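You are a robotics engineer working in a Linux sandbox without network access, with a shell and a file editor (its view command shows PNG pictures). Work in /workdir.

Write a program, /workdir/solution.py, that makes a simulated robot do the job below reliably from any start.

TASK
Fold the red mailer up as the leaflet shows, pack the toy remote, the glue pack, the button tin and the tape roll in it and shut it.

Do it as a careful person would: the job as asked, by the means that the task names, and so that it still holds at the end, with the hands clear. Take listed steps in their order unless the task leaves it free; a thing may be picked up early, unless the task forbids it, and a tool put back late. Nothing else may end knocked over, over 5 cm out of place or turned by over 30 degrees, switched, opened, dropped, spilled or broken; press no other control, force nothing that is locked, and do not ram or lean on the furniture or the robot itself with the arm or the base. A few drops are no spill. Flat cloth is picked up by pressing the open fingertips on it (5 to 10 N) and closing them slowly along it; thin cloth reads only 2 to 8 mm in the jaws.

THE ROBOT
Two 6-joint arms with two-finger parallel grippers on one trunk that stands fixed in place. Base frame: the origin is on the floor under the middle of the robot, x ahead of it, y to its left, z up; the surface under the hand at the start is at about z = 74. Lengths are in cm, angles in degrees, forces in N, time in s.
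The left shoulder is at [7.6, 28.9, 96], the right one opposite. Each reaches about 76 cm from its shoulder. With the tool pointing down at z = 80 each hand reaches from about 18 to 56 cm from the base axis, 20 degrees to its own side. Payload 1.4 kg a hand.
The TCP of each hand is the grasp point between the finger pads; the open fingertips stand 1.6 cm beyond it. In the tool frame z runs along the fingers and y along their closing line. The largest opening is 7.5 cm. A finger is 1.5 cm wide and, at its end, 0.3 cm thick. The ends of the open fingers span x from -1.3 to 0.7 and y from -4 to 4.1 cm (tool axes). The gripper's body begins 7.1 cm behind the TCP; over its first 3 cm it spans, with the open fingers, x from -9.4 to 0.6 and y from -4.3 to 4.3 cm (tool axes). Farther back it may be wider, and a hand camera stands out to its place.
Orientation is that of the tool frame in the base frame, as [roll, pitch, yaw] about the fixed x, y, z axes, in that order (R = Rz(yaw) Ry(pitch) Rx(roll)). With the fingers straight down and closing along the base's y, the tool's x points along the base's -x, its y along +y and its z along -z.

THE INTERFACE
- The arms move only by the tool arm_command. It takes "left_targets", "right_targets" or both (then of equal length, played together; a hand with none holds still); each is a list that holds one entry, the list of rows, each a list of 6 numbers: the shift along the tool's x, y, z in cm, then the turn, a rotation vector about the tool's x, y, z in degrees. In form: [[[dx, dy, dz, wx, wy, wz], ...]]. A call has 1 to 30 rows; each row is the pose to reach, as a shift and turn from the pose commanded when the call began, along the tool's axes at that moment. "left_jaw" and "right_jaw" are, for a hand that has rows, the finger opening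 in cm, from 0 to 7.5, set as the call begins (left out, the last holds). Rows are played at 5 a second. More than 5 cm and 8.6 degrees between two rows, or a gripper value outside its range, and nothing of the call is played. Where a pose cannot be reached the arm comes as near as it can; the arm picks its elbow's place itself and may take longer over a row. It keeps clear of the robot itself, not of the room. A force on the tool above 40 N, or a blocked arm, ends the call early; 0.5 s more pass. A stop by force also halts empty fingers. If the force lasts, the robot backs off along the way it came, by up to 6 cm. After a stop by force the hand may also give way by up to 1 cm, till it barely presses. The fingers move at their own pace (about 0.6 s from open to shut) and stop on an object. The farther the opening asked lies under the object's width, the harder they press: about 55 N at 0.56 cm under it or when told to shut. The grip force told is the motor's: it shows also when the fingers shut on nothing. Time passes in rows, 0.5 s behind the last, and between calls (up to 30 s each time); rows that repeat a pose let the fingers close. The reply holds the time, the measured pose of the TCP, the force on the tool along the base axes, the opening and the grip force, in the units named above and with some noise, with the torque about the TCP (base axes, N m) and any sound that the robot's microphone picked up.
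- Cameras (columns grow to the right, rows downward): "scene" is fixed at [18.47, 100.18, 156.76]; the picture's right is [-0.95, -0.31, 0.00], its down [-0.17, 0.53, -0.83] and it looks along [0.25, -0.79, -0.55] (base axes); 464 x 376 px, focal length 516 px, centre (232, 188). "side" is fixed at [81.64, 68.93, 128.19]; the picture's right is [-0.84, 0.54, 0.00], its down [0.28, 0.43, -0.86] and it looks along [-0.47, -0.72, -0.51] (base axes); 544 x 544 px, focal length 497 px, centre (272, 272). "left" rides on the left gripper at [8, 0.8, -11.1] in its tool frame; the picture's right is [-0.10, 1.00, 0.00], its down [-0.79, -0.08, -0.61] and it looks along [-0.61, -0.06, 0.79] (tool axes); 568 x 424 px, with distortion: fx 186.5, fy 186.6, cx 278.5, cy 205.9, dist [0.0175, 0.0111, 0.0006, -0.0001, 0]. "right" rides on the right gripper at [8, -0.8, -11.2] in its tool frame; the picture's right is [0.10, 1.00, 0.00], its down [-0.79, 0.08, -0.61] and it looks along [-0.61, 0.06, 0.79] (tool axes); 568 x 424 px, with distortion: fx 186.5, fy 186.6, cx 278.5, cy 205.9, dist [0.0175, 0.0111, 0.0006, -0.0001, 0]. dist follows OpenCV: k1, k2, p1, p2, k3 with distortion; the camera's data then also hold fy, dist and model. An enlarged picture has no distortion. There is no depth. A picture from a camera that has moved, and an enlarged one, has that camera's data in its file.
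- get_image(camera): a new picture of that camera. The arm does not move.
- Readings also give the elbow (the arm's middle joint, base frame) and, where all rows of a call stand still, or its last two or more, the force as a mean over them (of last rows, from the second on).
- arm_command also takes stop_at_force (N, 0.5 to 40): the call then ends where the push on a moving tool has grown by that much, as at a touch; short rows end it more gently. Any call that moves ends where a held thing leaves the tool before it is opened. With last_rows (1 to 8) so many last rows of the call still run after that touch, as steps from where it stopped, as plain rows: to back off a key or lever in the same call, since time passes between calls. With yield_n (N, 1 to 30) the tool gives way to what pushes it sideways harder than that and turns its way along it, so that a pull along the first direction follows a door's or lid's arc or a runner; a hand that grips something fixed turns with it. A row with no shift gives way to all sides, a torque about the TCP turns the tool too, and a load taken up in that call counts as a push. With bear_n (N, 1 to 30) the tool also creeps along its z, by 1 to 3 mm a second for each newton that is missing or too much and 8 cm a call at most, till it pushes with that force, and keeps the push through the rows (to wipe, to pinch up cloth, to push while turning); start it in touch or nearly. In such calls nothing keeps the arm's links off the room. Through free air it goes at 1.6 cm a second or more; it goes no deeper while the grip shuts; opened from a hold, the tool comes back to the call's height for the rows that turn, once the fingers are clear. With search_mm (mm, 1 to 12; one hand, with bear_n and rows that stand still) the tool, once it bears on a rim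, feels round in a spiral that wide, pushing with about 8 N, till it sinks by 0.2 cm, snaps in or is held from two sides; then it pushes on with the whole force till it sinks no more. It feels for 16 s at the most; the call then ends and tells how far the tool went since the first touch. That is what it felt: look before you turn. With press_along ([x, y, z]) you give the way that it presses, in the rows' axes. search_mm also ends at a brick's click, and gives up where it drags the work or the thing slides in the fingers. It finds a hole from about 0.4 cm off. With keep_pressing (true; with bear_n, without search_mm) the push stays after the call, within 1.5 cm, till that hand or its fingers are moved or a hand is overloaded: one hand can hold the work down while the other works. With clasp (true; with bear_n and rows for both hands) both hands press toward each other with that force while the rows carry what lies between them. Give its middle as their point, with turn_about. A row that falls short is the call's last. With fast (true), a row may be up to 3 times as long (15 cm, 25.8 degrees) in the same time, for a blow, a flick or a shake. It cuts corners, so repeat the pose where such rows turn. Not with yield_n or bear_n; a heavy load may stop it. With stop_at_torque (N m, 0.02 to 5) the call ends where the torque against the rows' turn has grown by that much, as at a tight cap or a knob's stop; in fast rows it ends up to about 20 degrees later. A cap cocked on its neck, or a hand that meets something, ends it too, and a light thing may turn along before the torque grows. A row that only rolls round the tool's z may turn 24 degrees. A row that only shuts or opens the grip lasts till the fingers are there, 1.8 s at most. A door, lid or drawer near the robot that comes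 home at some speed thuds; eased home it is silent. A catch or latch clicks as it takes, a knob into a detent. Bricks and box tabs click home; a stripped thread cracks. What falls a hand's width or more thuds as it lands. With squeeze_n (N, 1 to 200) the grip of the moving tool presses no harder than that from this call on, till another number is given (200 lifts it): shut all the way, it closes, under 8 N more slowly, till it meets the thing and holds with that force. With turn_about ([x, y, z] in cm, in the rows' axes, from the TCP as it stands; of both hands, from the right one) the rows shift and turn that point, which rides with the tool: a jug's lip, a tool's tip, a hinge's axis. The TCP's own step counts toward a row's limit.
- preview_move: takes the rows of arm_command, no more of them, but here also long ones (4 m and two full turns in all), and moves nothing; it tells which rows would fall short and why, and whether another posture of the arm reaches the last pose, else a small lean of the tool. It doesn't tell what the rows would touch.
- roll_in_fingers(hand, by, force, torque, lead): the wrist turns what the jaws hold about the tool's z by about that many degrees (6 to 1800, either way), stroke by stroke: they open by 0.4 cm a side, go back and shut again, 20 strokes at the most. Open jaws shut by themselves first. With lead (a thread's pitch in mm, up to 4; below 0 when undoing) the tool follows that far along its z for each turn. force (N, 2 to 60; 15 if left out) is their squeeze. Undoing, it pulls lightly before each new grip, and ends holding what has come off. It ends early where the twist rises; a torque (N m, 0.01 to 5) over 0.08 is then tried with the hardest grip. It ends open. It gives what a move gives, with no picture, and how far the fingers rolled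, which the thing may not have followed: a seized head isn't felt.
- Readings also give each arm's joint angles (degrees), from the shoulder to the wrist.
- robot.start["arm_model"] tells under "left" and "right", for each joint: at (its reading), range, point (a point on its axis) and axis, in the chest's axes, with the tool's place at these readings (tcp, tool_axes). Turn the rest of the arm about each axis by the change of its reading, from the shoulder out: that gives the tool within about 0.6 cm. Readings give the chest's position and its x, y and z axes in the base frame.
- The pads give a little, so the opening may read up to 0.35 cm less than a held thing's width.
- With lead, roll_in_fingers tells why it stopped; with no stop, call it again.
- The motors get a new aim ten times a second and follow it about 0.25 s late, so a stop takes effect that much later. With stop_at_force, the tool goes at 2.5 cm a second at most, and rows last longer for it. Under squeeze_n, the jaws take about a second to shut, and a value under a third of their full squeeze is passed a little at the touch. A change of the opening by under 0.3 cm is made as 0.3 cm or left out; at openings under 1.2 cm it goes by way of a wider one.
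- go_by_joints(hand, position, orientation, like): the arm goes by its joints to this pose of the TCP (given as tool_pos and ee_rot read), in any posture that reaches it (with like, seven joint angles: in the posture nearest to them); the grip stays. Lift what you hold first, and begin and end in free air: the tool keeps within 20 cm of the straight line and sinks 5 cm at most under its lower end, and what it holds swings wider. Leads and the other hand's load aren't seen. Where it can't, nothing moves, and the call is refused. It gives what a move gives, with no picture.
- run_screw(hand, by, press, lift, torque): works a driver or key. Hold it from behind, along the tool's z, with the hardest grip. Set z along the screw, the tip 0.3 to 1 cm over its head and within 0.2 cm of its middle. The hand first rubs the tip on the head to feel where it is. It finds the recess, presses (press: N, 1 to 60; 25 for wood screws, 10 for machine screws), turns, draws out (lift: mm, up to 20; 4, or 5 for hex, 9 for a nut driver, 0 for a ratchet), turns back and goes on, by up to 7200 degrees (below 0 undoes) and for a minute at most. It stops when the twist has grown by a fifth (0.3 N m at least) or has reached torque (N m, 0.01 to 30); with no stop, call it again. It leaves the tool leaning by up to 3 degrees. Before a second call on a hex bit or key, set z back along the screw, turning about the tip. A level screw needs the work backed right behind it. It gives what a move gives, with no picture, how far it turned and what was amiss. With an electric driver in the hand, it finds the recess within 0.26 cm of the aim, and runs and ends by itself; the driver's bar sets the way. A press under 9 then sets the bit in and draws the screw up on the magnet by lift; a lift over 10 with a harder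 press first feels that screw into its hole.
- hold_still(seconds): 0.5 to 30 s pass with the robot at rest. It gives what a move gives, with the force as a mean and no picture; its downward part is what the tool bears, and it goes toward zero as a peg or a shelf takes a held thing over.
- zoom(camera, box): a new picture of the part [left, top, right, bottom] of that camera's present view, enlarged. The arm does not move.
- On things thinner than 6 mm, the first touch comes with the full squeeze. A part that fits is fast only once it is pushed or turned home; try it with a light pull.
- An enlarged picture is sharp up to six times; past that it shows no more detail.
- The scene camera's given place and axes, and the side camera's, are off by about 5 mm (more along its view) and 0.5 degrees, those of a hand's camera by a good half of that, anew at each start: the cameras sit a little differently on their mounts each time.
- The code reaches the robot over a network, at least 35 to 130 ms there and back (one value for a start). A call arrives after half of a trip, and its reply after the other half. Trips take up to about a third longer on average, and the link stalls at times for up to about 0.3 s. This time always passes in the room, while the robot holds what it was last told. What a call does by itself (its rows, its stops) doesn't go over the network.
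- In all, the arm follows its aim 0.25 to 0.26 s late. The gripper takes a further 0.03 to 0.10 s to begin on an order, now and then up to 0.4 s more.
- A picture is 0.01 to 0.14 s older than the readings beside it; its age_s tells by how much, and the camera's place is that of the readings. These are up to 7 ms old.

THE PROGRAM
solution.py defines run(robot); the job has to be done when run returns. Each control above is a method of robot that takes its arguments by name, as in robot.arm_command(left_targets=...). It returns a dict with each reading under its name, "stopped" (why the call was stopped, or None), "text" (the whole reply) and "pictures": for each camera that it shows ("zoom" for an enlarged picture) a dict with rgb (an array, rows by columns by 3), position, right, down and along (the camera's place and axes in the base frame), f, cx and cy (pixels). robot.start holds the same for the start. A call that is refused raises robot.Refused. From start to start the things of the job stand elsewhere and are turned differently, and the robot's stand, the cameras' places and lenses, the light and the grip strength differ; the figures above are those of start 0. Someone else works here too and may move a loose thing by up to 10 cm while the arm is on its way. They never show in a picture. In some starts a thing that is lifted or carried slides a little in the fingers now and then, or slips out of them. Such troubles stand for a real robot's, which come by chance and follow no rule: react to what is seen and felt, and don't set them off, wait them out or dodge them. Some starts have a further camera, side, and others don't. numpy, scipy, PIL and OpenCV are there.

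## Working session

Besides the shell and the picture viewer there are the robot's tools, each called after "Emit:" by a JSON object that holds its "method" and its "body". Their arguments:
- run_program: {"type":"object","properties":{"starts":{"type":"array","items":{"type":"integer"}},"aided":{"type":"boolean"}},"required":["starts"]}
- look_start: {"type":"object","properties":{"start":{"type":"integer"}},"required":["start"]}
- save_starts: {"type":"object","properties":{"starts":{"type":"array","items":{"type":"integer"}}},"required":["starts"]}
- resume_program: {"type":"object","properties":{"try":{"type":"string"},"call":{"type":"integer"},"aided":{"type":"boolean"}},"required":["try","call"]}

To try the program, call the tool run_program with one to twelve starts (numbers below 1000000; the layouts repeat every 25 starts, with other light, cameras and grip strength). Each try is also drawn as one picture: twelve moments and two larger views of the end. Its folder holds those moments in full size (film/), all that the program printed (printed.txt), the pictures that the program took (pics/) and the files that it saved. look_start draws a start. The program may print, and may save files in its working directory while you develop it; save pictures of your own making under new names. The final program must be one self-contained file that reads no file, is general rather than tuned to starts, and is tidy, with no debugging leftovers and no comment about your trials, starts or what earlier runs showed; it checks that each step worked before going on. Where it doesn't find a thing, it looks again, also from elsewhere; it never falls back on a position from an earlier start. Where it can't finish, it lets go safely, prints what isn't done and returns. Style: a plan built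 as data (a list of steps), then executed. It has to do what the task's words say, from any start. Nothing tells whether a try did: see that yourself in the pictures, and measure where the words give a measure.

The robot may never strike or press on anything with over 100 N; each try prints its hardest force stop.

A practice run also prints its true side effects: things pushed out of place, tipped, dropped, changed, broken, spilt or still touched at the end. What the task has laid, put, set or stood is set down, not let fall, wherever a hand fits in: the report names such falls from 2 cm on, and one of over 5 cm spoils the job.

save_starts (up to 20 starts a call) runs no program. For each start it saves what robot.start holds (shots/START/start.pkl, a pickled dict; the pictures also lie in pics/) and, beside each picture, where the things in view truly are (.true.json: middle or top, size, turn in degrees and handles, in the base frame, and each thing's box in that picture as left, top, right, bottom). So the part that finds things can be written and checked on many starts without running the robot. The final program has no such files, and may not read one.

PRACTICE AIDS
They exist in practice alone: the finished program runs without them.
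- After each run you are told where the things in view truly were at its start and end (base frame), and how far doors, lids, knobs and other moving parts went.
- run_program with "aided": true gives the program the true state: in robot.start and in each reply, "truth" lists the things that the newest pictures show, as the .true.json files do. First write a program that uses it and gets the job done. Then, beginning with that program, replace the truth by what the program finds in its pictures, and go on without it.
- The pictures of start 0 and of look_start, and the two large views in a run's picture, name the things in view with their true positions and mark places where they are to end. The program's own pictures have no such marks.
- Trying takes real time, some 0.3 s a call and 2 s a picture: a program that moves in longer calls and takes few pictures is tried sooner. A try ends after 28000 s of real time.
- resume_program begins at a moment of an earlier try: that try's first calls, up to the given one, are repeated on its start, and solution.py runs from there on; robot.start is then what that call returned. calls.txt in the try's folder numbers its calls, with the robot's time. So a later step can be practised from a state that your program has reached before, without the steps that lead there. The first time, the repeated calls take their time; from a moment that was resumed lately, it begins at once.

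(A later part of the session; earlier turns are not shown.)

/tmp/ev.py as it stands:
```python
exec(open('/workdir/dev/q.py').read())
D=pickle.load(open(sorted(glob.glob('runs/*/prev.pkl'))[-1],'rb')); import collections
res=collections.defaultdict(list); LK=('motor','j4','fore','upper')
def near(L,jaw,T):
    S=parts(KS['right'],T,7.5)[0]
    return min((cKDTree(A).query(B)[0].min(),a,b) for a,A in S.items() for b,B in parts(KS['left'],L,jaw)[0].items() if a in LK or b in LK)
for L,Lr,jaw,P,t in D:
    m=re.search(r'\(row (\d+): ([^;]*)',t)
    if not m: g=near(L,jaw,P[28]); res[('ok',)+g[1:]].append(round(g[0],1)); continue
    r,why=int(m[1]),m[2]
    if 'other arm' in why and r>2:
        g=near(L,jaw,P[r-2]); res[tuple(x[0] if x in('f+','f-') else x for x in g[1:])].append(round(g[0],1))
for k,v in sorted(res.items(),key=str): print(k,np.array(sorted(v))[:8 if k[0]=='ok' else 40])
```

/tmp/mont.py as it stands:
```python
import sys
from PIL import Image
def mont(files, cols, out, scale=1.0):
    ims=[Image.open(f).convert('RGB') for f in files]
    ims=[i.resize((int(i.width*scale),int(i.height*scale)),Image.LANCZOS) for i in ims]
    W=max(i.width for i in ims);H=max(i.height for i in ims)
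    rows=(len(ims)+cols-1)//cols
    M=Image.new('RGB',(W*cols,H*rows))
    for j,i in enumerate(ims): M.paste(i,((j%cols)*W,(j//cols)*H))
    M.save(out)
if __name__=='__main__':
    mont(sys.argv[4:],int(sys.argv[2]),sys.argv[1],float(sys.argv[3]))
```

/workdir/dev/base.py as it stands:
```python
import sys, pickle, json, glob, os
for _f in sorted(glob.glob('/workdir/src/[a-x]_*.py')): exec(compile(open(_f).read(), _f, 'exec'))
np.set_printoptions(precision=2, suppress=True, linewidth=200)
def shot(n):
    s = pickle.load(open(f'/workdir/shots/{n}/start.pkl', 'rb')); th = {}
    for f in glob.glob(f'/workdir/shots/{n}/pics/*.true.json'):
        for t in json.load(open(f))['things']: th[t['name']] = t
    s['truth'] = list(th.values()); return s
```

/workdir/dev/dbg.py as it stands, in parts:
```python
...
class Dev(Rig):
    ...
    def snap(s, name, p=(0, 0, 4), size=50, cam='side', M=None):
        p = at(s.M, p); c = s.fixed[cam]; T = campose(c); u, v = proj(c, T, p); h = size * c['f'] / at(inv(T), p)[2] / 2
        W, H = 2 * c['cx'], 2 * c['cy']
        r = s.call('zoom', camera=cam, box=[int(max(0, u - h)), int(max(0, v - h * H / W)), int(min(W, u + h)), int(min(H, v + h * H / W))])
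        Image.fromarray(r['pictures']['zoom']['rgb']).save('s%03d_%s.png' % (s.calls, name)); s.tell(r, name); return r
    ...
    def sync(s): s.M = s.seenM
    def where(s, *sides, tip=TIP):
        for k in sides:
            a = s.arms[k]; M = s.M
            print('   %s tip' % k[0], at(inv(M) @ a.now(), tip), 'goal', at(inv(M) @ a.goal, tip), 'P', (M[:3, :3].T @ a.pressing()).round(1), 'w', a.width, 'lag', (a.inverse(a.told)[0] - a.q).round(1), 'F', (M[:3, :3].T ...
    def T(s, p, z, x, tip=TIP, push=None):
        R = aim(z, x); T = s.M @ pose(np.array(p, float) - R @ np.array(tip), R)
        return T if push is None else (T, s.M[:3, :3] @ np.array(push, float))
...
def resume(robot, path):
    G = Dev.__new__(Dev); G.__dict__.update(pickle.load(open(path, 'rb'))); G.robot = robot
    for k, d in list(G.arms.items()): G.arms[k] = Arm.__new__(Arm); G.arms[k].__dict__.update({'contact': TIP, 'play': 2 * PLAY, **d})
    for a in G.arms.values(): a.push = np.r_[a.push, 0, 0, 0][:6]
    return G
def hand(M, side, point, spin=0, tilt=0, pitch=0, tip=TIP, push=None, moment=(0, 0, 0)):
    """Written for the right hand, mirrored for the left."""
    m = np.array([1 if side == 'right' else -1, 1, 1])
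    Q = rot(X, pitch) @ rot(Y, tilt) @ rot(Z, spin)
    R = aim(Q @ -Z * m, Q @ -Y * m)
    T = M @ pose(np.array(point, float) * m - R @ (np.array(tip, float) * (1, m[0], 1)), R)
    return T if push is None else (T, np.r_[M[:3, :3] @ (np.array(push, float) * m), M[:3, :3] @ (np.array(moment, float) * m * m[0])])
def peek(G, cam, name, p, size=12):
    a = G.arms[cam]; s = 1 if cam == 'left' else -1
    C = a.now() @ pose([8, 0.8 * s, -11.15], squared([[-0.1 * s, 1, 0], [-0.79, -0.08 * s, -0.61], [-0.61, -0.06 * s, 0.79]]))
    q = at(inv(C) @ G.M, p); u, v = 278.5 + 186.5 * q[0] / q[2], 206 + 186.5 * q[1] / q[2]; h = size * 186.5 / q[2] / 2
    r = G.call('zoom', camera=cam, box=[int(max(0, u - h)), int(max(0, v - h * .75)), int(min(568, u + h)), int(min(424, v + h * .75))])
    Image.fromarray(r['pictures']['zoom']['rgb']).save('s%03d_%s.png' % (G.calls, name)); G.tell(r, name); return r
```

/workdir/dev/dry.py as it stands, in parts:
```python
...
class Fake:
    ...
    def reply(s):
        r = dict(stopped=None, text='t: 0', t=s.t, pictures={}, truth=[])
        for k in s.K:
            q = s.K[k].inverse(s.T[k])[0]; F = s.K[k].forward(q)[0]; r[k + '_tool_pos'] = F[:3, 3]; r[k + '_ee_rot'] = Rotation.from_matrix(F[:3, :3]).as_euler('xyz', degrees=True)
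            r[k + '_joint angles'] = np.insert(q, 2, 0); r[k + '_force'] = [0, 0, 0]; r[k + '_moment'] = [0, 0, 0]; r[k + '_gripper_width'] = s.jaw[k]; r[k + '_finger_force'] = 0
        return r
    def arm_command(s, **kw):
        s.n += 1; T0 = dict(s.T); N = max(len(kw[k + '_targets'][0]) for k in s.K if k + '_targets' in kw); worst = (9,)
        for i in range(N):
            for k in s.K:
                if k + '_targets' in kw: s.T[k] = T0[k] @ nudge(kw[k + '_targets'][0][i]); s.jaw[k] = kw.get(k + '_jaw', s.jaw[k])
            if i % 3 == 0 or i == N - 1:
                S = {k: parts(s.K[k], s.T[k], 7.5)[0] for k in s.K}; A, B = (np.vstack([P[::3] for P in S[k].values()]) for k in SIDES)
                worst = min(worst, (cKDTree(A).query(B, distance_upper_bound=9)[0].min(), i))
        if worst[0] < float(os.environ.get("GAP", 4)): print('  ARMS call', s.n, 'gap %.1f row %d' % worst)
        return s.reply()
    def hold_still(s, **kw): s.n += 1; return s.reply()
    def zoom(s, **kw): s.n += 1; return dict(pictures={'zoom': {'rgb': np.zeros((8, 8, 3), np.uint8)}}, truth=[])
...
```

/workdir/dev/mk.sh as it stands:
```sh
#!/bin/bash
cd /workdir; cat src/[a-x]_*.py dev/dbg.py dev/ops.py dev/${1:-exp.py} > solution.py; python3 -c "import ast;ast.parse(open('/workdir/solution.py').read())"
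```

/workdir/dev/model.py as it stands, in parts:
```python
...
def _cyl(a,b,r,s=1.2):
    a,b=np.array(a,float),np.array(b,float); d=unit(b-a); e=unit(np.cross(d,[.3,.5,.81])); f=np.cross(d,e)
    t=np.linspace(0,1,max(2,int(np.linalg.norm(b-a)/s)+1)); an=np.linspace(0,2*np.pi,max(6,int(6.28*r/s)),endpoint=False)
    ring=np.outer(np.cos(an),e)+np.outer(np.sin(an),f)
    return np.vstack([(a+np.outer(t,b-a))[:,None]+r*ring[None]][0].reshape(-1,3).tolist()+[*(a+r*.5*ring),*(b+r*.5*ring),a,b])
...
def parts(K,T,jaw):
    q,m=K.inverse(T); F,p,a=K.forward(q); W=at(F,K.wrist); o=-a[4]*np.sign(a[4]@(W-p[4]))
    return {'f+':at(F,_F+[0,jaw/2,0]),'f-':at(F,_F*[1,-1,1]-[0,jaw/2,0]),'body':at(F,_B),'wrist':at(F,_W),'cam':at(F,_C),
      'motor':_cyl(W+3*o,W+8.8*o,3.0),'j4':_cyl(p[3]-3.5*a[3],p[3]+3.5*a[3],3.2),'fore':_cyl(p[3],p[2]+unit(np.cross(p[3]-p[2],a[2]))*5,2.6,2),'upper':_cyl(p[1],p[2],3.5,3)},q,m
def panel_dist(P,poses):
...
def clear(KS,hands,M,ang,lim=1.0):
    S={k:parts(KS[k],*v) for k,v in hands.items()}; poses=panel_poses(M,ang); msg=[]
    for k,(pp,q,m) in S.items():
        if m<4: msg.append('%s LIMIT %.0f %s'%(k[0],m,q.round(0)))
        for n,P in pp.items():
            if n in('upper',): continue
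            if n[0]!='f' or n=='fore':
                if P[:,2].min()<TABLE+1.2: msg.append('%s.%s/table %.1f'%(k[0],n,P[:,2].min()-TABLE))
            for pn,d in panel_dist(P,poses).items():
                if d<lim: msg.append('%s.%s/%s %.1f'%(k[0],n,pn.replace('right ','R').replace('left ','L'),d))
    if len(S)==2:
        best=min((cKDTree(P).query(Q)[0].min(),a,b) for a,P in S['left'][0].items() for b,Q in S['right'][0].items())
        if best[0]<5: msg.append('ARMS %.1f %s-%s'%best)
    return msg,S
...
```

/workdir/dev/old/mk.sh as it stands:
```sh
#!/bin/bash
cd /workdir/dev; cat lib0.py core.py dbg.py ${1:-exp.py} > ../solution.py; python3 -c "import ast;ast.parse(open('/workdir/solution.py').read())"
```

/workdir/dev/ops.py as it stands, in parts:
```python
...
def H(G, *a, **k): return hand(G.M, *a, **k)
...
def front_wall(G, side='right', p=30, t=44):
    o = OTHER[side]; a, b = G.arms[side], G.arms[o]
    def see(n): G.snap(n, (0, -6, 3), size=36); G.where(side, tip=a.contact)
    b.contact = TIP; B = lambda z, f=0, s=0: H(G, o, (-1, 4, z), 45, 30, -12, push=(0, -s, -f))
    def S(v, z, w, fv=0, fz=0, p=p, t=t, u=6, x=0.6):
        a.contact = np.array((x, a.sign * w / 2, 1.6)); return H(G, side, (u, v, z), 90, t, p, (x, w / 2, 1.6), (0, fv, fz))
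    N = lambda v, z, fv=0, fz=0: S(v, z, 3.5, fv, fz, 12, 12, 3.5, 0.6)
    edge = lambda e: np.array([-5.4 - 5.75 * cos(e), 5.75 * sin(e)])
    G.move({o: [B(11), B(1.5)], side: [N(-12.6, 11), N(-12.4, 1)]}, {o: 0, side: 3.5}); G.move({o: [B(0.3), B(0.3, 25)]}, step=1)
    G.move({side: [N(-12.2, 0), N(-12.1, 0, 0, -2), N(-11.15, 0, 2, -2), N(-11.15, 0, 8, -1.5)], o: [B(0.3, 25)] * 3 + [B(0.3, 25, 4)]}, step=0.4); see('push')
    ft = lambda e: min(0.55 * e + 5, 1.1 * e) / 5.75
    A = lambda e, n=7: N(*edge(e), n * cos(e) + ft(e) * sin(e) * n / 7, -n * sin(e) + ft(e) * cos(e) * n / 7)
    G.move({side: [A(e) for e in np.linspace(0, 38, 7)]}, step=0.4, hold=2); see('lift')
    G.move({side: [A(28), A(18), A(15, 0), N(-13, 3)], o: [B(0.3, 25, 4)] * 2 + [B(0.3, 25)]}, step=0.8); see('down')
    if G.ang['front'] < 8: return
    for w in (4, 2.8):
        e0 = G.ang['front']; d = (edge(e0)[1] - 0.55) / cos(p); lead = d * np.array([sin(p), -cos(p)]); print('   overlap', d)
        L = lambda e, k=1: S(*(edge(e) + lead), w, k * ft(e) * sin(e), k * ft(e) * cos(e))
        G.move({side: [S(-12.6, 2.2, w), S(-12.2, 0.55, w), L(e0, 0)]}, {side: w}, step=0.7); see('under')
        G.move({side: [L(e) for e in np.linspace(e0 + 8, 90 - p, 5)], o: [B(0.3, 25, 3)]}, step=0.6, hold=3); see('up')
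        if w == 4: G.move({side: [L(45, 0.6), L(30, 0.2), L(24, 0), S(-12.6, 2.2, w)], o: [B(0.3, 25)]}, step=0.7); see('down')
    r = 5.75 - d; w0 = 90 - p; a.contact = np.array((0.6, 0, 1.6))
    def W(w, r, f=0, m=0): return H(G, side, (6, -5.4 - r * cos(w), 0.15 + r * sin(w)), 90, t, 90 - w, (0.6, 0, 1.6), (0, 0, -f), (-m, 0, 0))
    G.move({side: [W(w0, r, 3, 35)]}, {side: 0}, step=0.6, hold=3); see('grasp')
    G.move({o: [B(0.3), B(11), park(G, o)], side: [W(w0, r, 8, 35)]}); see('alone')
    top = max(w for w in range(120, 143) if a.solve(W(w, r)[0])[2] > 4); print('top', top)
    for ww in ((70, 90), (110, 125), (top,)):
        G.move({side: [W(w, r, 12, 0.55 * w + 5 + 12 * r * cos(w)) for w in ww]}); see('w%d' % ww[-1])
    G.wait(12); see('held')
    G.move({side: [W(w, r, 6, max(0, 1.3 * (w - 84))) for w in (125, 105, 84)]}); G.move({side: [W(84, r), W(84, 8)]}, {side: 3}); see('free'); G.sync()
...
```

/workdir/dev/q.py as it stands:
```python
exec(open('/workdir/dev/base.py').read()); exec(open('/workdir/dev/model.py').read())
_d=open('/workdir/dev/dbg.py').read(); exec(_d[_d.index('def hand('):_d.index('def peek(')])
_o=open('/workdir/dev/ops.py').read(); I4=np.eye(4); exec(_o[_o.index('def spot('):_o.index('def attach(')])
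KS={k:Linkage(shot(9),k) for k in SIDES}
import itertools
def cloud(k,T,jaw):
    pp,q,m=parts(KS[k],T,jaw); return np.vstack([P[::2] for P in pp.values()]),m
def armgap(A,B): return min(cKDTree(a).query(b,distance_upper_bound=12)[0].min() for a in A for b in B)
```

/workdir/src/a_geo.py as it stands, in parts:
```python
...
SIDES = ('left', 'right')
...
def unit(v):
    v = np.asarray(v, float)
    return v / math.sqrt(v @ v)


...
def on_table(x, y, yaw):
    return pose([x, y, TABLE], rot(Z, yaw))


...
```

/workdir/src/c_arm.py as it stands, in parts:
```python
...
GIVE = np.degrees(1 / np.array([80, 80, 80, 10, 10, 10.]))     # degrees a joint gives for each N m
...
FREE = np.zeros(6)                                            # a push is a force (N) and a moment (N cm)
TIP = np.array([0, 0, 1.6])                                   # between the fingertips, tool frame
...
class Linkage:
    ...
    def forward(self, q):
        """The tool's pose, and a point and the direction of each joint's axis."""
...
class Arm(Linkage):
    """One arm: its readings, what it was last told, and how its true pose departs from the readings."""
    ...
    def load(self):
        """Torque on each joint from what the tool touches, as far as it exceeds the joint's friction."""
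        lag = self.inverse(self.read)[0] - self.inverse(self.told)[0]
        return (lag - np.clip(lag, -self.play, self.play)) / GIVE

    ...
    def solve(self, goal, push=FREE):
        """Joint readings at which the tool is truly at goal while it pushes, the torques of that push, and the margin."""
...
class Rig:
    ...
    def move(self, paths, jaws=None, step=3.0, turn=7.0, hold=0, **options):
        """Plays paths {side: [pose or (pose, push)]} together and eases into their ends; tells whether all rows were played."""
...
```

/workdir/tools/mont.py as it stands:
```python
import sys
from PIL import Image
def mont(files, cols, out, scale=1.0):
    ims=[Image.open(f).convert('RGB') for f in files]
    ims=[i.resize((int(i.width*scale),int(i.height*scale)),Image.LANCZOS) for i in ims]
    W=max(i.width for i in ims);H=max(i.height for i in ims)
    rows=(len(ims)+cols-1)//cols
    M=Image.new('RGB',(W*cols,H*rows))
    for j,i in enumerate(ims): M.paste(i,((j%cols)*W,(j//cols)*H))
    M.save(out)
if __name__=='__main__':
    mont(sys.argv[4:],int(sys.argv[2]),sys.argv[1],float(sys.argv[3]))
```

```bash
cd /workdir; python3 - <<'E'
s=open('dev/model.py').read()
s=s.replace("'upper':_cyl(p[1],p[2],3.5,3)}","'upper':_cyl(p[1],p[2],3.5,3),'elbow':_cyl(p[2]+unit(np.cross(p[3]-p[2],a[2]))*3.5-4.5*a[2],p[2]+unit(np.cross(p[3]-p[2],a[2]))*3.5+4.5*a[2],5,2)}")
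s=s.replace("if n in('upper',): continue","if n in('upper','elbow'): continue")
open('dev/model.py','w').write(s)
E
sed -i "s/LK=('motor','j4','fore','upper')/LK=('motor','j4','fore','upper','elbow')/" /tmp/ev.py; python3 /tmp/ev.py | grep -E "fore|elbow|upper"; python3 - <<'E'
exec(open('/workdir/dev/q.py').read())
D=pickle.load(open(sorted(glob.glob('runs/*/prev.pkl'))[-1],'rb'))
# nearest place on the forearm frame at refusals
for L,Lr,jaw,P,t in D:
    m=re.search(r'\(row (\d+): ([^;]*)',t)
    if m and 'other arm' in m[2] and int(m[1])>2:
        Ts={'left':L,'right':P[int(m[1])-1]}; S={k:parts(KS[k],Ts[k],0) for k in SIDES}
        g=min((cKDTree(A).query(B)[0].min(),a,b) for a,A in S['left'][0].items() for b,B in S['right'][0].items() if {a,b}&{'motor','j4','fore','upper'} and 'elbow' not in (a,b))
        if g[0]>1.7 and 'fore' in g[1:]:
            k,o,n=('left','right',g[2]) if g[1]=='fore' else ('right','left',g[1]); F,p,a=KS[k].forward(S[k][1]); e=unit(p[3]-p[2]); Rm=np.column_stack([e,a[2],np.cross(e,a[2])])
            Q=(S[o][0][n]-p[2])@Rm; i=cKDTree((S[k][0]['fore']-p[2])@Rm).query(Q)[0].argmin(); print(round(g[0],1),n,Q[i],np.linalg.norm(p[3]-p[2]))
E
```

```text
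('elbow', 'j4') [2.9]
('elbow', 'motor') [4.3]
('fore', 'j4') [2.  2.8]
('fore', 'motor') [2.2 3.  3.4]
('j4', 'elbow') [2.6 2.7 3.4]
('j4', 'fore') [0.6]
('motor', 'fore') [1.9]
('ok', 'fore', 'motor') [1.7 2.  2.4 2.4 2.6 3.3 4.2]
('ok', 'j4', 'elbow') [5.6]
('ok', 'j4', 'fore') [1.3 1.4 1.4 1.5 1.7 2.4 3.  3.1]
('ok', 'j4', 'upper') [4.6 4.8 6.2 6.9 7.2]
('ok', 'motor', 'elbow') [7.5]
('ok', 'motor', 'fore') [2.9 3.2 3.4 3.6 3.6 4.5 5.1 6.2]
('ok', 'motor', 'upper') [3.3 3.9 4.2 5.6 6.6 6.7 7.2 8.2]
1.7 motor [18.23  2.64 -2.06] 25.222696128685378
2.5 j4 [10.25 -3.34 -0.9 ] 25.224422689132062
1.8 motor [20.42 -3.33 -2.  ] 25.224422689132048
2.4 j4 [11.95 -4.55  0.94] 25.224422689132062
1.8 motor [18.31 -3.87 -0.09] 25.224422689132062
3.1 j4 [12.38 -5.51  1.37] 25.224422689132062
2.6 motor [13.75  3.14 -1.77] 25.222696128685374
3.4 motor [14.35  1.12 -3.52] 25.22269612868538
3.1 j4 [12.96  5.57  1.44] 25.222696128685374
3.5 motor [13.24  2.15 -3.41] 25.222696128685374
4.2 motor [ 8.78  4.54 -1.54] 25.222696128685378
2.4 j4 [13.86  4.76  1.59] 25.222696128685374
```

```bash
cd /workdir; python3 - <<'E'
s=open('dev/model.py').read()
a=s.index("'fore':_cyl"); b=s.index("},q,m")
s=s[:a]+"'fore':_cyl(p[3],p[2],3.6,1.6),'upper':_cyl(p[1],p[2],4.2,2.5)"+s[b:]
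open('dev/model.py','w').write(s)
s=open('dev/dry.py').read()
old=s[s.index("                S = {k: parts("):s.index("        return s.reply()\n    def hold_still")]
new='''                S = {k: parts(s.K[k], s.T[k], s.jaw[k])[0] for k in s.K}; LK = ('motor', 'j4', 'fore', 'upper')
                C = {k: [np.vstack([P[::1 if l else 3] for n, P in S[k].items() if (n in LK) == l]) for l in (False, True)] for k in S}
                for l1 in (0, 1):
                    tree = cKDTree(C['left'][l1])
                    for l2 in (0, 1): worst = min(worst, (tree.query(C['right'][l2], distance_upper_bound=9)[0].min() - (0, 0.7, 1.7)[l1 + l2], i, ('hands', 'hand-link', 'links')[l1 + l2]))
                for k in S:
                    P = np.vstack([S[k][n] for n in ('cam', 'wrist', 'motor', 'j4')]); P = P[P[:, 2] < 99]
                    if len(P) and P[:, 0].min() < 17: print('  BODY call', s.n, k, 'row', i, 'x %.1f' % P[:, 0].min())
        if worst[0] < float(os.environ.get("GAP", 2)): print('  ARMS call', s.n, 'gap %.1f row %d %s' % worst)
'''
open('dev/dry.py','w').write(s.replace(old,new))
E
python3 /tmp/ev.py | grep -E "fore|elbow|upper"; python3 - <<'E'
exec(open('/workdir/dev/q.py').read())
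M=on_table(39,2.5,-90)
L=hand(M,'left',(0,4.5,0.3),45,35,-15); R=hand(M,'right',(3.5,-12.6,5),90,0,5,(0,3.75,1.6))
A=parts(KS['left'],L,0); B=parts(KS['right'],R,7.5)
print(sorted((round(cKDTree(P).query(Q)[0].min(),1),a,b) for a,P in A[0].items() for b,Q in B[0].items())[:3])
E
```

```text
('fore', 'j4') [0.9]
('fore', 'motor') [0.2 0.5 0.7 0.8 0.9 1.  1.3 1.4 1.5 1.8 1.8 1.9 2.5]
('j4', 'fore') [0.1 0.7 0.7]
('motor', 'fore') [0.3 0.7 0.8 0.8 1.1 1.3]
('ok', 'fore', 'fore') [0.2]
('ok', 'fore', 'motor') [0.3 0.3 0.4 0.4 0.4 0.9 0.9 1.5]
('ok', 'j4', 'fore') [0.2 0.3 0.4 0.5 0.6 0.6 1.1 1.5]
('ok', 'j4', 'upper') [3.8 6.5]
('ok', 'motor', 'fore') [0.4 0.5 0.9 1.1 1.3 1.4 2.  2.2]
('ok', 'motor', 'upper') [2.8 3.  4.8 5.9 6.2 7.5]
[(np.float64(4.0), 'fore', 'motor'), (np.float64(6.3), 'cam', 'f-'), (np.float64(7.0), 'body', 'f-')]
```

```bash
cd /workdir; sed -i 's/H(G, o, (-1, 4, z), 45, 30, -12, push/H(G, o, (-1.5, 3.5, z), 60, 35, -5, push/; s/S(v, z, 3.5, fv, fz, 12, 12, 3.5, 0.6)/S(v, z, 3.5, fv, fz, 12, 0, 7.5, 0)/' dev/ops.py; sed -i 's/    G.move({o: \[B(11), B(1.5)\], side: \[N(-12.6, 11), N(-12.4, 1)\]}, {o: 0, side: 3.5});/    G.move({side: [N(-12.6, 11)]}); G.move({o: [B(11), B(1.5)], side: [N(-12.6, 5), N(-12.4, 1)]}, {o: 0, side: 3.5});/' dev/ops.py; bash dev/mk.sh; GAP=3 python3 dev/dry.py 9 | grep -E "IK|ARMS|Error|BODY"
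```

```text
  ARMS call 18 gap 1.5 row 8 links
  ARMS call 20 gap 1.0 row 12 links
  ARMS call 22 gap 1.3 row 0 links
  BODY call 24 right row 6 x 12.4
  BODY call 24 right row 9 x 12.1
  BODY call 24 right row 12 x 13.2
  BODY call 24 right row 14 x 14.2
  BODY call 26 right row 0 x 14.2
  BODY call 26 right row 3 x 15.5
  BODY call 26 right row 6 x 16.5
  BODY call 28 right row 0 x 16.3
  BODY call 28 right row 3 x 14.9
  BODY call 28 right row 6 x 13.8
  BODY call 28 right row 9 x 12.4
  BODY call 28 right row 11 x 11.4
  BODY call 30 right row 0 x 11.0
  BODY call 30 right row 3 x 11.7
  BODY call 30 right row 6 x 13.2
  BODY call 30 right row 7 x 13.7
  BODY call 32 right row 0 x 13.7
  BODY call 32 right row 3 x 15.0
  BODY call 32 right row 6 x 16.0
  BODY call 34 right row 0 x 16.3
  BODY call 34 right row 3 x 14.3
  BODY call 34 right row 6 x 14.3
  BODY call 36 right row 0 x 14.2
  BODY call 36 right row 3 x 14.1
  BODY call 36 right row 6 x 14.0
  BODY call 36 right row 9 x 14.0
  BODY call 36 right row 12 x 14.0
  BODY call 36 right row 15 x 14.0
  BODY call 36 right row 18 x 14.0
  BODY call 36 right row 21 x 14.0
  BODY call 38 right row 0 x 14.9
  ARMS call 57 gap 1.7 row 27 links
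  ARMS call 58 gap 1.7 row 0 links
  ARMS call 60 gap 1.8 row 0 links
  ARMS call 70 gap 1.4 row 24 links
  ARMS call 71 gap 1.5 row 0 links
  ARMS call 73 gap 1.5 row 0 links
```

```bash
cd /workdir; sed -i 's/P = P\[P\[:, 2\] < 99\]/P = P[(P[:, 2] < 99) \& (P[:, 2] > 84)]/; s/P\[:, 0\].min() < 17: print/P[:, 0].min() < 16 and i == N - 1: print/' dev/dry.py; cat >> dev/q.py <<'E'
AR={k:Arm(shot(9),k) for k in SIDES}; LK=('motor','j4','fore','upper')
def told(k,goal,contact=TIP):
    a=AR[k]; a.contact=np.array(contact,float); T,push=goal if isinstance(goal,tuple) else (goal,FREE)
    q,tq,m=a.solve(T,push); return a.forward(q+GIVE*tq)[0]
def clouds(k,T,jaw):
    pp,q,m=parts(KS[k],T,jaw); return [np.vstack([P[::1 if l else 3] for n,P in pp.items() if (n in LK)==l]) for l in (False,True)],m
def room(A,B): return min(cKDTree(a[l1]).query(b[l2],distance_upper_bound=12)[0].min()-(0,.7,1.7)[l1+l2] for a in A for b in B for l1 in (0,1) for l2 in (0,1))
E
python3 - <<'E'
exec(open('/workdir/dev/q.py').read())
M=on_table(37,0,-90)
for uA in (6,8.5):
    A=[clouds('right',told('right',hand(M,'right',(uA,v,z),90,0,12,(0,1.75,1.6),push=(0,7,0)),(0,1.75,1.6)),3.5) for v,z in ((-11.1,0),(-9.9,3.5))]
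    res=[]
    for u,v,spin,tilt,pitch in itertools.product((0,-2,-4),(-1,2,4.5),(0,45,90),(20,35,45),(-15,0,15)):
        B,m=clouds('left',told('left',hand(M,'left',(u,v,0.3),spin,tilt,pitch,push=(0,-3,-25))),0)
        if m>8: res.append((round(float(room([a[0] for a in A],[B])),1),u,v,spin,tilt,pitch,round(m)))
    print(uA); [print('  ',u,sorted([r for r in res if r[1]==u])[::-1][:4]) for u in (0,-2,-4)]
E
```

```text
6
   0 [(6.5, 0, 4.5, 0, 45, -15, 47), (5.8, 0, 2, 0, 45, -15, 52), (5.5, 0, 4.5, 0, 45, 0, 57), (5.0, 0, 4.5, 45, 45, -15, 51)]
   -2 [(5.2, -2, 4.5, 0, 45, -15, 46), (4.4, -2, 2, 0, 45, -15, 51), (4.1, -2, 4.5, 0, 45, 0, 55), (3.7, -2, 4.5, 45, 45, -15, 49)]
   -4 [(3.8, -4, 4.5, 0, 45, -15, 44), (3.1, -4, 2, 0, 45, -15, 49), (2.8, -4, 4.5, 0, 45, 0, 54), (2.6, -4, 4.5, 0, 35, -15, 41)]
8.5
   0 [(8.6, 0, 4.5, 0, 45, -15, 47), (7.9, 0, 2, 0, 45, -15, 52), (7.6, 0, 4.5, 0, 45, 0, 57), (7.1, 0, 4.5, 0, 35, -15, 46)]
   -2 [(7.2, -2, 4.5, 0, 45, -15, 46), (6.5, -2, 2, 0, 45, -15, 51), (6.3, -2, 4.5, 0, 45, 0, 55), (5.7, -2, 4.5, 45, 45, -15, 49)]
   -4 [(5.9, -4, 4.5, 0, 45, -15, 44), (5.0, -4, 4.5, 0, 45, 0, 54), (5.0, -4, 2, 0, 45, -15, 49), (4.4, -4, 4.5, 45, 45, -15, 47)]
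```

```bash
cd /workdir; sed -i 's/H(G, o, (-1.5, 3.5, z), 60, 35, -5, push/H(G, o, (-2, 3.5, z), 0, 40, -5, push/' dev/ops.py; bash dev/mk.sh; GAP=3 python3 dev/dry.py 9 | grep -E "IK|ARMS|Error|BODY"
```

```text
  ARMS call 16 gap 2.4 row 9 hand-link
  BODY call 24 right row 14 x 14.2
  BODY call 28 right row 11 x 11.4
  BODY call 30 right row 7 x 13.7
  BODY call 34 right row 6 x 14.3
  BODY call 36 right row 20 x 14.0
  ARMS call 57 gap 1.7 row 27 links
  ARMS call 58 gap 1.7 row 0 links
  ARMS call 60 gap 1.8 row 0 links
  ARMS call 70 gap 1.4 row 24 links
  ARMS call 71 gap 1.5 row 0 links
  ARMS call 73 gap 1.5 row 0 links
```

Emit:
{"method": "resume_program", "body": {"try": "025_start9", "call": 14, "aided": true}}

```text
start 9: the program ran to its end; ended at 47 s after 10 calls; force stops 0; side effects: mailer is still touched; picture: runs/043_start9/film.png
truly, at the start (base frame, cm): red mailer middle [42.2, 4.6, 74.1], turned -92.0 degrees; toy remote middle [46.3, 36.3, 75.7], turned -5.0 degrees; red mailer inside top [42.6, 4.6, 74.3], turned -92.0 degrees; glue pack middle [49.2, -38.2, 75.8], turned -130.0 degrees; button tin middle [39.8, -32.4, 75.8], turned -122.0 degrees; tape roll middle [33.4, 37.8, 75.7], turned 83.0 degrees; red mailer right front ear middle [33.6, -8.0, 74.1], turned to -0.0 degrees (shut 90.0, open 0.0); red mailer right wall top middle [41.7, -12.4, 74.1], turned to 0.0 degrees (shut 90.0, open 0.0); red mailer right outer wall middle [41.8, -9.2, 74.1], turned to -0.0 degrees (shut 90.0, open 0.0); red mailer right inner wall middle [41.5, -15.6, 74.1], turned to 0.0 degrees (shut 90.0, open 0.0); red mailer left front ear middle [34.5, 17.7, 74.1], turned to -0.0 degrees (shut 90.0, open 0.0);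 red mailer front wall middle [34.0, 4.9, 74.1], turned to -0.0 degrees (shut 90.0, open 0.0); red mailer right back ear middle [50.0, -8.6, 74.1], turned to 0.0 degrees (shut 90.0, open 0.0); red mailer left outer wall middle [42.7, 18.3, 74.1], turned to -0.0 degrees (shut 90.0, open 0.0); red mailer left wall top middle [42.8, 21.6, 74.1], turned to 0.0 degrees (shut 90.0, open 0.0); red mailer left inner wall middle [42.9, 24.7, 74.1], turned to 0.0 degrees (shut 90.0, open 0.0)
truly, at the end (base frame, cm): red mailer middle [39.1, 2.4, 74.1], turned -90.0 degrees; toy remote middle [46.3, 36.3, 75.7], turned -5.0 degrees; red mailer inside top [39.5, 2.4, 74.3], turned -90.0 degrees; glue pack middle [49.2, -38.2, 75.8], turned -130.0 degrees; button tin middle [39.8, -32.4, 75.8], turned -122.0 degrees; tape roll middle [33.4, 37.8, 75.7], turned 83.0 degrees; red mailer back wall middle [47.5, 2.5, 74.1], turned to -0.0 degrees (shut 90.0, open 0.0); red mailer front wall middle [30.9, 2.4, 74.2], turned to 0.2 degrees (shut 90.0, open 0.0); red mailer right back ear middle [47.4, -10.4, 74.2], turned to 0.1 degrees (shut 90.0, open 0.0); red mailer right outer wall middle [39.2, -11.3, 74.2], turned to 0.7 degrees (shut 90.0, open 0.0); red mailer lid middle [55.6, 2.6, 74.2], turned to 0.1 degrees (shut 90.0, open 0.0); red mailer left back ear middle [47.2, 15.4, 74.2], turned to 0.0 degrees (shut 90.0, open 0.0); red mailer left outer wall middle [39.1, 16.2, 74.2], turned to 0.5 degrees (shut 90.0, open 0.0); red mailer right inner wall middle [39.3, -17.7, 74.3], turned to -0.0 degrees (shut 90.0, open 0.0); red mailer right wall top middle [39.3, -14.5, 74.2], turned to -0.0 degrees (shut 90.0, open 0.0); red mailer right front ear middle [31.1, -10.5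, 74.2], turned to 0.0 degrees (shut 90.0, open 0.0)
truly, parts that move: red mailer right front ear turns from 90 (shut) to 0 (open) degrees: -0 at the start, -0 to -0 on the way, 0 at the end; red mailer right wall top turns from 90 (shut) to 0 (open) degrees: 0 at the start, 0 to 0 on the way, -0 at the end; red mailer right outer wall turns from 90 (shut) to 0 (open) degrees: -0 at the start, -0 to 0.7 on the way, 0.7 at the end; red mailer right inner wall turns from 90 (shut) to 0 (open) degrees: 0 at the start, 0 to 0 on the way, -0 at the end; red mailer left front ear turns from 90 (shut) to 0 (open) degrees: -0 at the start, -0 to -0 on the way, 0 at the end; red mailer front wall turns from 90 (shut) to 0 (open) degrees: -0 at the start, -0 to 0.2 on the way, 0.2 at the end; red mailer right back ear turns from 90 (shut) to 0 (open) degrees: 0 at the start, 0 to 0.1 on the way, 0.1 at the end; red mailer left outer wall turns from 90 (shut) to 0 (open) degrees: -0 at the start, -0 to 0.5 on the way, 0.5 at the end
  [19 push]  (39.0, 2.5, 74.1, -90.0, 0)
   r tip [  7.69 -11.44  -0.15] goal [  7.5  -11.15   0.  ] P [-0.1  8.3 -0.2] w 3.56 lag [-1.9  0.  -2.5 -8.1  8.4 -3. ] F [  3.6 -11.3   0.6]
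  [21 lift] LO=0 RO=1 (39.1, 2.4, 74.1, -90.0, 0)
   r tip [ 5.97 -4.68  5.52] goal [ 7.5  -9.93  3.54] P [-0.7  0.8 -1.2] w 3.49 lag [-0.2 -1.2 -0.3 -0.5  1.  -0.5] F [-0.6 -1.2 -0.4]
  [23 down] LO=0 RO=1 (39.1, 2.4, 74.1, -90.0, 0)
   r tip [  7.67 -12.93   2.89] goal [  7.5 -13.    3. ] P [-0.4 -0.3  1. ] w 3.49 lag [ 0.5 -1.6  0.6  0.6  0.3  0.8] F [-4.3  3.2 -1.7]
```

```bash
cd /workdir; d=$(ls -d runs/* | tail -1); cut -c1-150 $d/printed.txt | head -50
```

```text
  [19 push]  (39.0, 2.5, 74.1, -90.0, 0)
   r tip [  7.69 -11.44  -0.15] goal [  7.5  -11.15   0.  ] P [-0.1  8.3 -0.2] w 3.56 lag [-1.9  0.  -2.5 -8.1  8.4 -3. ] F [  3.6 -11.3   0.6]
  [21 lift] LO=0 RO=1 (39.1, 2.4, 74.1, -90.0, 0)
   r tip [ 5.97 -4.68  5.52] goal [ 7.5  -9.93  3.54] P [-0.7  0.8 -1.2] w 3.49 lag [-0.2 -1.2 -0.3 -0.5  1.  -0.5] F [-0.6 -1.2 -0.4]
  [23 down] LO=0 RO=1 (39.1, 2.4, 74.1, -90.0, 0)
   r tip [  7.67 -12.93   2.89] goal [  7.5 -13.    3. ] P [-0.4 -0.3  1. ] w 3.49 lag [ 0.5 -1.6  0.6  0.6  0.3  0.8] F [-4.3  3.2 -1.7]
```

```bash
cd /workdir; cat > dev/t1.py <<'E'
def run(robot):
    G = resume(robot, '/workdir/runs/025_start9/state_drag.pkl')
    side, o = 'right', 'left'; a, b = G.arms[side], G.arms[o]
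    def see(n): peek(G, side, n, (7.5, -11.1, 0.4), size=3.5); G.where(side, tip=a.contact)
    b.contact = TIP; B = lambda z, f=0, s=0: H(G, o, (-2, 3.5, z), 0, 40, -5, push=(0, -s, -f))
    G.move({side: H(G, side, (8, -12, 9), 90, 10, 10)}); G.move({o: [B(11), B(1.5)]}, {o: 0}); G.move({o: [B(0.3), B(0.3, 25, 2)]}, step=1)
    for p, n, w in ((12, 5, 3.5), (12, 8, 3.5), (5, 8, 5), (20, 8, 3.5)):
        print('== p', p, 'n', n); a.contact = np.array((0, w / 2, 1.6))
        N = lambda v, z, fv=0, fz=0: H(G, side, (7.5, v, z), 90, 0, p, (0, w / 2, 1.6), (0, fv, fz))
        G.move({side: [N(-12.6, 5), N(-12.4, 1)]}, {side: w})
        G.move({side: [N(-12.2, 0), N(-12.1, 0, 0, -2), N(-11.15, 0, 2, -2), N(-11.15, 0, n, -1.5)]}, step=0.4); see('push')
        G.move({side: [N(-11.15, 0, n, 0)]}, step=0.2); see('l0')
        G.move({side: [N(-11.13, 0.3, n, 0.3)]}, step=0.2); see('l3')
        G.move({side: [N(-11.07, 0.9, n, 0.8)]}, step=0.2); see('l9')
        G.move({side: [N(-11.15, 0.3, 3, 0), N(-11.15, 0.3), N(-12.6, 2)]}, step=0.8); G.snap('down'); G.sync()
E
bash dev/mk.sh t1.py; python3 dev/dry.py 9 | grep -E "IK|ARMS|Error|BODY"
```

```text
(no output)
```

Emit:
{"method": "resume_program", "body": {"try": "025_start9", "call": 14, "aided": true}}

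```text
start 9: the program ran to its end; ended at 76 s after 47 calls; force stops 0; side effects: mailer is still touched; picture: runs/044_start9/film.png
truly, at the start (base frame, cm): red mailer middle [42.2, 4.6, 74.1], turned -92.0 degrees; toy remote middle [46.3, 36.3, 75.7], turned -5.0 degrees; red mailer inside top [42.6, 4.6, 74.3], turned -92.0 degrees; glue pack middle [49.2, -38.2, 75.8], turned -130.0 degrees; button tin middle [39.8, -32.4, 75.8], turned -122.0 degrees; tape roll middle [33.4, 37.8, 75.7], turned 83.0 degrees; red mailer right front ear middle [33.6, -8.0, 74.1], turned to -0.0 degrees (shut 90.0, open 0.0); red mailer right wall top middle [41.7, -12.4, 74.1], turned to 0.0 degrees (shut 90.0, open 0.0); red mailer right outer wall middle [41.8, -9.2, 74.1], turned to -0.0 degrees (shut 90.0, open 0.0); red mailer right inner wall middle [41.5, -15.6, 74.1], turned to 0.0 degrees (shut 90.0, open 0.0); red mailer left front ear middle [34.5, 17.7, 74.1], turned to -0.0 degrees (shut 90.0, open 0.0); red mailer front wall middle [34.0, 4.9, 74.1], turned to -0.0 degrees (shut 90.0, open 0.0); red mailer right back ear middle [50.0, -8.6, 74.1], turned to 0.0 degrees (shut 90.0, open 0.0); red mailer left outer wall middle [42.7, 18.3, 74.1], turned to -0.0 degrees (shut 90.0, open 0.0); red mailer left wall top middle [42.8, 21.6, 74.1], turned to 0.0 degrees (shut 90.0, open 0.0); red mailer left inner wall middle [42.9, 24.7, 74.1], turned to 0.0 degrees (shut 90.0, open 0.0)
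truly, at the end (base frame, cm): red mailer middle [39.7, 2.5, 74.1], turned -87.0 degrees; toy remote middle [46.3, 36.3, 75.7], turned -5.0 degrees; red mailer inside top [40.1, 2.5, 74.3], turned -87.0 degrees; glue pack middle [49.2, -38.2, 75.8], turned -130.0 degrees; button tin middle [39.8, -32.4, 75.8], turned -122.0 degrees; tape roll middle [33.4, 37.8, 75.7], turned 83.0 degrees; red mailer back wall middle [48.0, 3.0, 74.2], turned to 0.1 degrees (shut 90.0, open 0.0); red mailer right front ear middle [32.3, -10.8, 74.2], turned to 0.0 degrees (shut 90.0, open 0.0); red mailer front wall middle [31.5, 2.1, 74.2], turned to 0.9 degrees (shut 90.0, open 0.0); red mailer right back ear middle [48.6, -9.9, 74.2], turned to 0.0 degrees (shut 90.0, open 0.0); red mailer right outer wall middle [40.5, -11.2, 74.2], turned to 0.1 degrees (shut 90.0, open 0.0); red mailer lid middle [56.1, 3.5, 74.2], turned to -0.1 degrees (shut 90.0, open 0.0); red mailer left back ear middle [47.1, 15.8, 74.2], turned to 0.2 degrees (shut 90.0, open 0.0); red mailer left outer wall middle [38.9, 16.2, 74.2], turned to 0.4 degrees (shut 90.0, open 0.0); red mailer right wall top middle [40.7, -14.4, 74.2], turned to -0.0 degrees (shut 90.0, open 0.0); red mailer right lid wing middle [56.9, -8.3, 74.2], turned to 0.0 degrees (shut 90.0, open 0.0)
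truly, parts that move: red mailer right front ear turns from 90 (shut) to 0 (open) degrees: -0 at the start, -0 to -0 on the way, 0 at the end; red mailer right wall top turns from 90 (shut) to 0 (open) degrees: 0 at the start, 0 to 0 on the way, -0 at the end; red mailer right outer wall turns from 90 (shut) to 0 (open) degrees: -0 at the start, -0 to 0.1 on the way, 0.1 at the end; red mailer right inner wall turns from 90 (shut) to 0 (open) degrees: 0 at the start, 0 to 0 on the way, -0 at the end; red mailer left front ear turns from 90 (shut) to 0 (open) degrees: -0 at the start, -0 to -0 on the way, 0 at the end; red mailer front wall turns from 90 (shut) to 0 (open) degrees: -0 at the start, -0 to 9.6 on the way, 0.9 at the end; red mailer right back ear turns from 90 (shut) to 0 (open) degrees: 0 at the start, 0 to 0 on the way, 0 at the end; red mailer left outer wall turns from 90 (shut) to 0 (open) degrees: -0 at the start, -0 to 0.4 on the way, 0.4 at the end
6.8 -6. ]
  [28 down] front=1 (39.0, 2.5, 74.1, -90.0, 0)
== p 12 n 8
  [31 push] front=1 (39.0, 2.5, 74.1, -90.0, 0)
   r tip [  7.8  -11.35  -0.16] goal [  7.5  -11.15   0.  ] P [-0.1  7.8  0.9] w 3.56 lag [-2.   0.2 -2.9 -7.6  8.1 -3.1] F [  2.2 -10.6   0.5]
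  [33 l0] front=2 (39.6, 2.6, 74.1, -88.0, 0)
   r tip [  8.18 -10.39   0.01] goal [  7.5  -11.15   0.  ] P [-1.3  5.7  3.2] w 3.56 lag [-1.1 -0.4 -2.9 -7.2  7.2 -2.1] F [  5.4 -11.   -0.3]
  [35 l3] front=4 (39.6, 2.6, 74.2, -88.0, 0)
   r tip [  8.15 -10.36   0.2 ] goal [  7.5  -11.13   0.3 ] P [-1.4  5.9  3. ] w 3.56 lag [-1.2 -2.6 -2.6 -5.6  7.2 -2.1] F [ 0.8 -7.1 -4.4]
  [37 l9] front=8 (39.6, 2.6, 74.2, -88.0, 0)
   r tip [  8.13 -10.3    0.62] goal [  7.5  -11.07   0.9 ] P [-1.4  6.   3.7] w 3.56 lag [-1.3 -3.1 -2.5 -5.5  7.3 -2.2] F [ 0.9 -7.8 -6.5]
  [39 down] front=1 (39.6, 2.6, 74.1, -88.0, 0)
== p 5 n 8
  [42 push] front=1 (39.6, 2.6, 74.1, -88.0, 0)
   r tip [  7.7  -11.36  -0.16] goal [  7.5  -11.15   0.  ] P [-0.2  8.1  0.6] w 5.08 lag [-1.9  0.  -3.  -9.1  7.7 -3.1] F [  2.5 -13.3   1.2]
  [44 l0] front=1 (39.6, 2.6, 74.1, -88.0, 0)
   r tip [  7.7  -11.32  -0.13] goal [  7.5  -11.15   0.  ] P [-0.2  8.1  2.1] w 5.08 lag [-1.9 -0.7 -3.2 -8.6  7.9 -3.1] F [  4.3 -12.7  -0.7]
  [46 l3] front=3 (39.6, 2.6, 74.1, -87.0, 0)
   r tip [  7.67 -11.23   0.03] goal [  7.5  -11.13   0.3 ] P [-0.3  8.1  2. ] w 5.08 lag [-1.8 -2.9 -2.9 -6.9  7.9 -2.9] F [ 0.6 -9.8 -3.9]
  [48 l9] front=8 (39.6, 2.6, 74.2, -87.0, 0)
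   r tip [  7.72 -11.13   0.61] goal [  7.5  -11.07   0.9 ] P [-0.5  8.   2.8] w 5.08 lag [-1.8 -3.  -3.  -6.8  8.  -2.7] F [-0.5 -9.1 -6.2]
  [50 down] front=1 (39.6, 2.6, 74.1, -87.0, 0)
== p 20 n 8
  [53 push] front=1 (39.6, 2.6, 74.1, -87.0, 0)
   r tip [  7.39 -11.33  -0.17] goal [  7.5  -11.15  -0.  ] P [ 0.1  8.1 -0.2] w 3.56 lag [-2.  -0.1 -2.4 -7.6  7.8 -2.8] F [  3.5 -11.8   1.2]
  [55 l0] front=1 (39.6, 2.6, 74.1, -87.0, 0)
   r tip [  7.38 -11.31  -0.15] goal [  7.5  -11.15  -0.  ] P [0.2 8.  1.5] w 3.56 lag [-1.9 -0.7 -2.5 -7.8  8.3 -2.9] F [  3.  -11.4  -0.1]
  [57 l3] front=3 (39.7, 2.5, 74.1, -87.0, 0)
   r tip [  7.4  -11.2    0.11] goal [  7.5  -11.13   0.3 ] P [0.  7.8 2.1] w 3.56 lag [-1.8 -2.4 -2.6 -5.6  8.5 -3. ] F [-0.3 -9.6 -5. ]
  [59 l9] front=10 (39.7, 2.5, 74.2, -87.0, 0)
   r tip [  7.45 -11.06   0.77] goal [  7.5  -11.07   0.9 ] P [-0.3  7.8  2.2] w 3.56 lag [-1.7 -2.6 -2.5 -6.   8.7 -2.8] F [-1.4 -8.3 -6.1]
  [61 down] front=1 (39.7, 2.5, 74.1, -87.0, 0)
```

```bash
cd /workdir; d=$(ls -d runs/* | tail -1); cut -c1-150 $d/printed.txt | head -14;  python3 tools/mont.py /tmp/m.png 4 0.65 $(ls $d/s0*.png | grep -v down)
```

```text
== p 12 n 5
  [20 push]  (39.0, 2.5, 74.1, -90.0, 0)
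   r tip [  7.66 -11.3   -0.17] goal [  7.5  -11.15   0.  ] P [-0.2  5.   0.3] w 3.56 lag [-1.5  0.5 -1.9 -5.1  5.2 -2.3] F [ 2.8 -9.6  1.4]
  [22 l0]  (39.0, 2.5, 74.1, -90.0, 0)
   r tip [  7.65 -11.28  -0.15] goal [  7.5  -11.15   0.  ] P [-0.2  5.   1.7] w 3.56 lag [-1.4 -0.  -2.1 -5.   5.6 -2.2] F [ 2.7 -9.4  0.7]
  [24 l3] front=3 (39.0, 2.5, 74.1, -90.0, 0)
   r tip [  7.61 -11.27   0.16] goal [  7.5  -11.13   0.3 ] P [-0.2  5.1  1.7] w 3.56 lag [-1.4 -2.1 -2.  -3.4  5.7 -2.3] F [-0.2 -6.8 -5.1]
  [26 l9] front=7 (39.0, 2.5, 74.2, -90.0, 0)
   r tip [  7.58 -11.24   0.58] goal [  7.5  -11.07   0.9 ] P [-0.1  5.1  2.7] w 3.56 lag [-1.4 -2.5 -2.1 -3.2  5.8 -2.4] F [-1.8 -6.8 -6. ]
  [28 down] front=1 (39.0, 2.5, 74.1, -90.0, 0)
== p 12 n 8
  [31 push] front=1 (39.0, 2.5, 74.1, -90.0, 0)
   r tip [  7.8  -11.35  -0.16] goal [  7.5  -11.15   0.  ] P [-0.1  7.8  0.9] w 3.56 lag [-2.   0.2 -2.9 -7.6  8.1 -3.1] F [  2.2 -10.6   0.5]
  [33 l0] front=2 (39.6, 2.6, 74.1, -88.0, 0)
```

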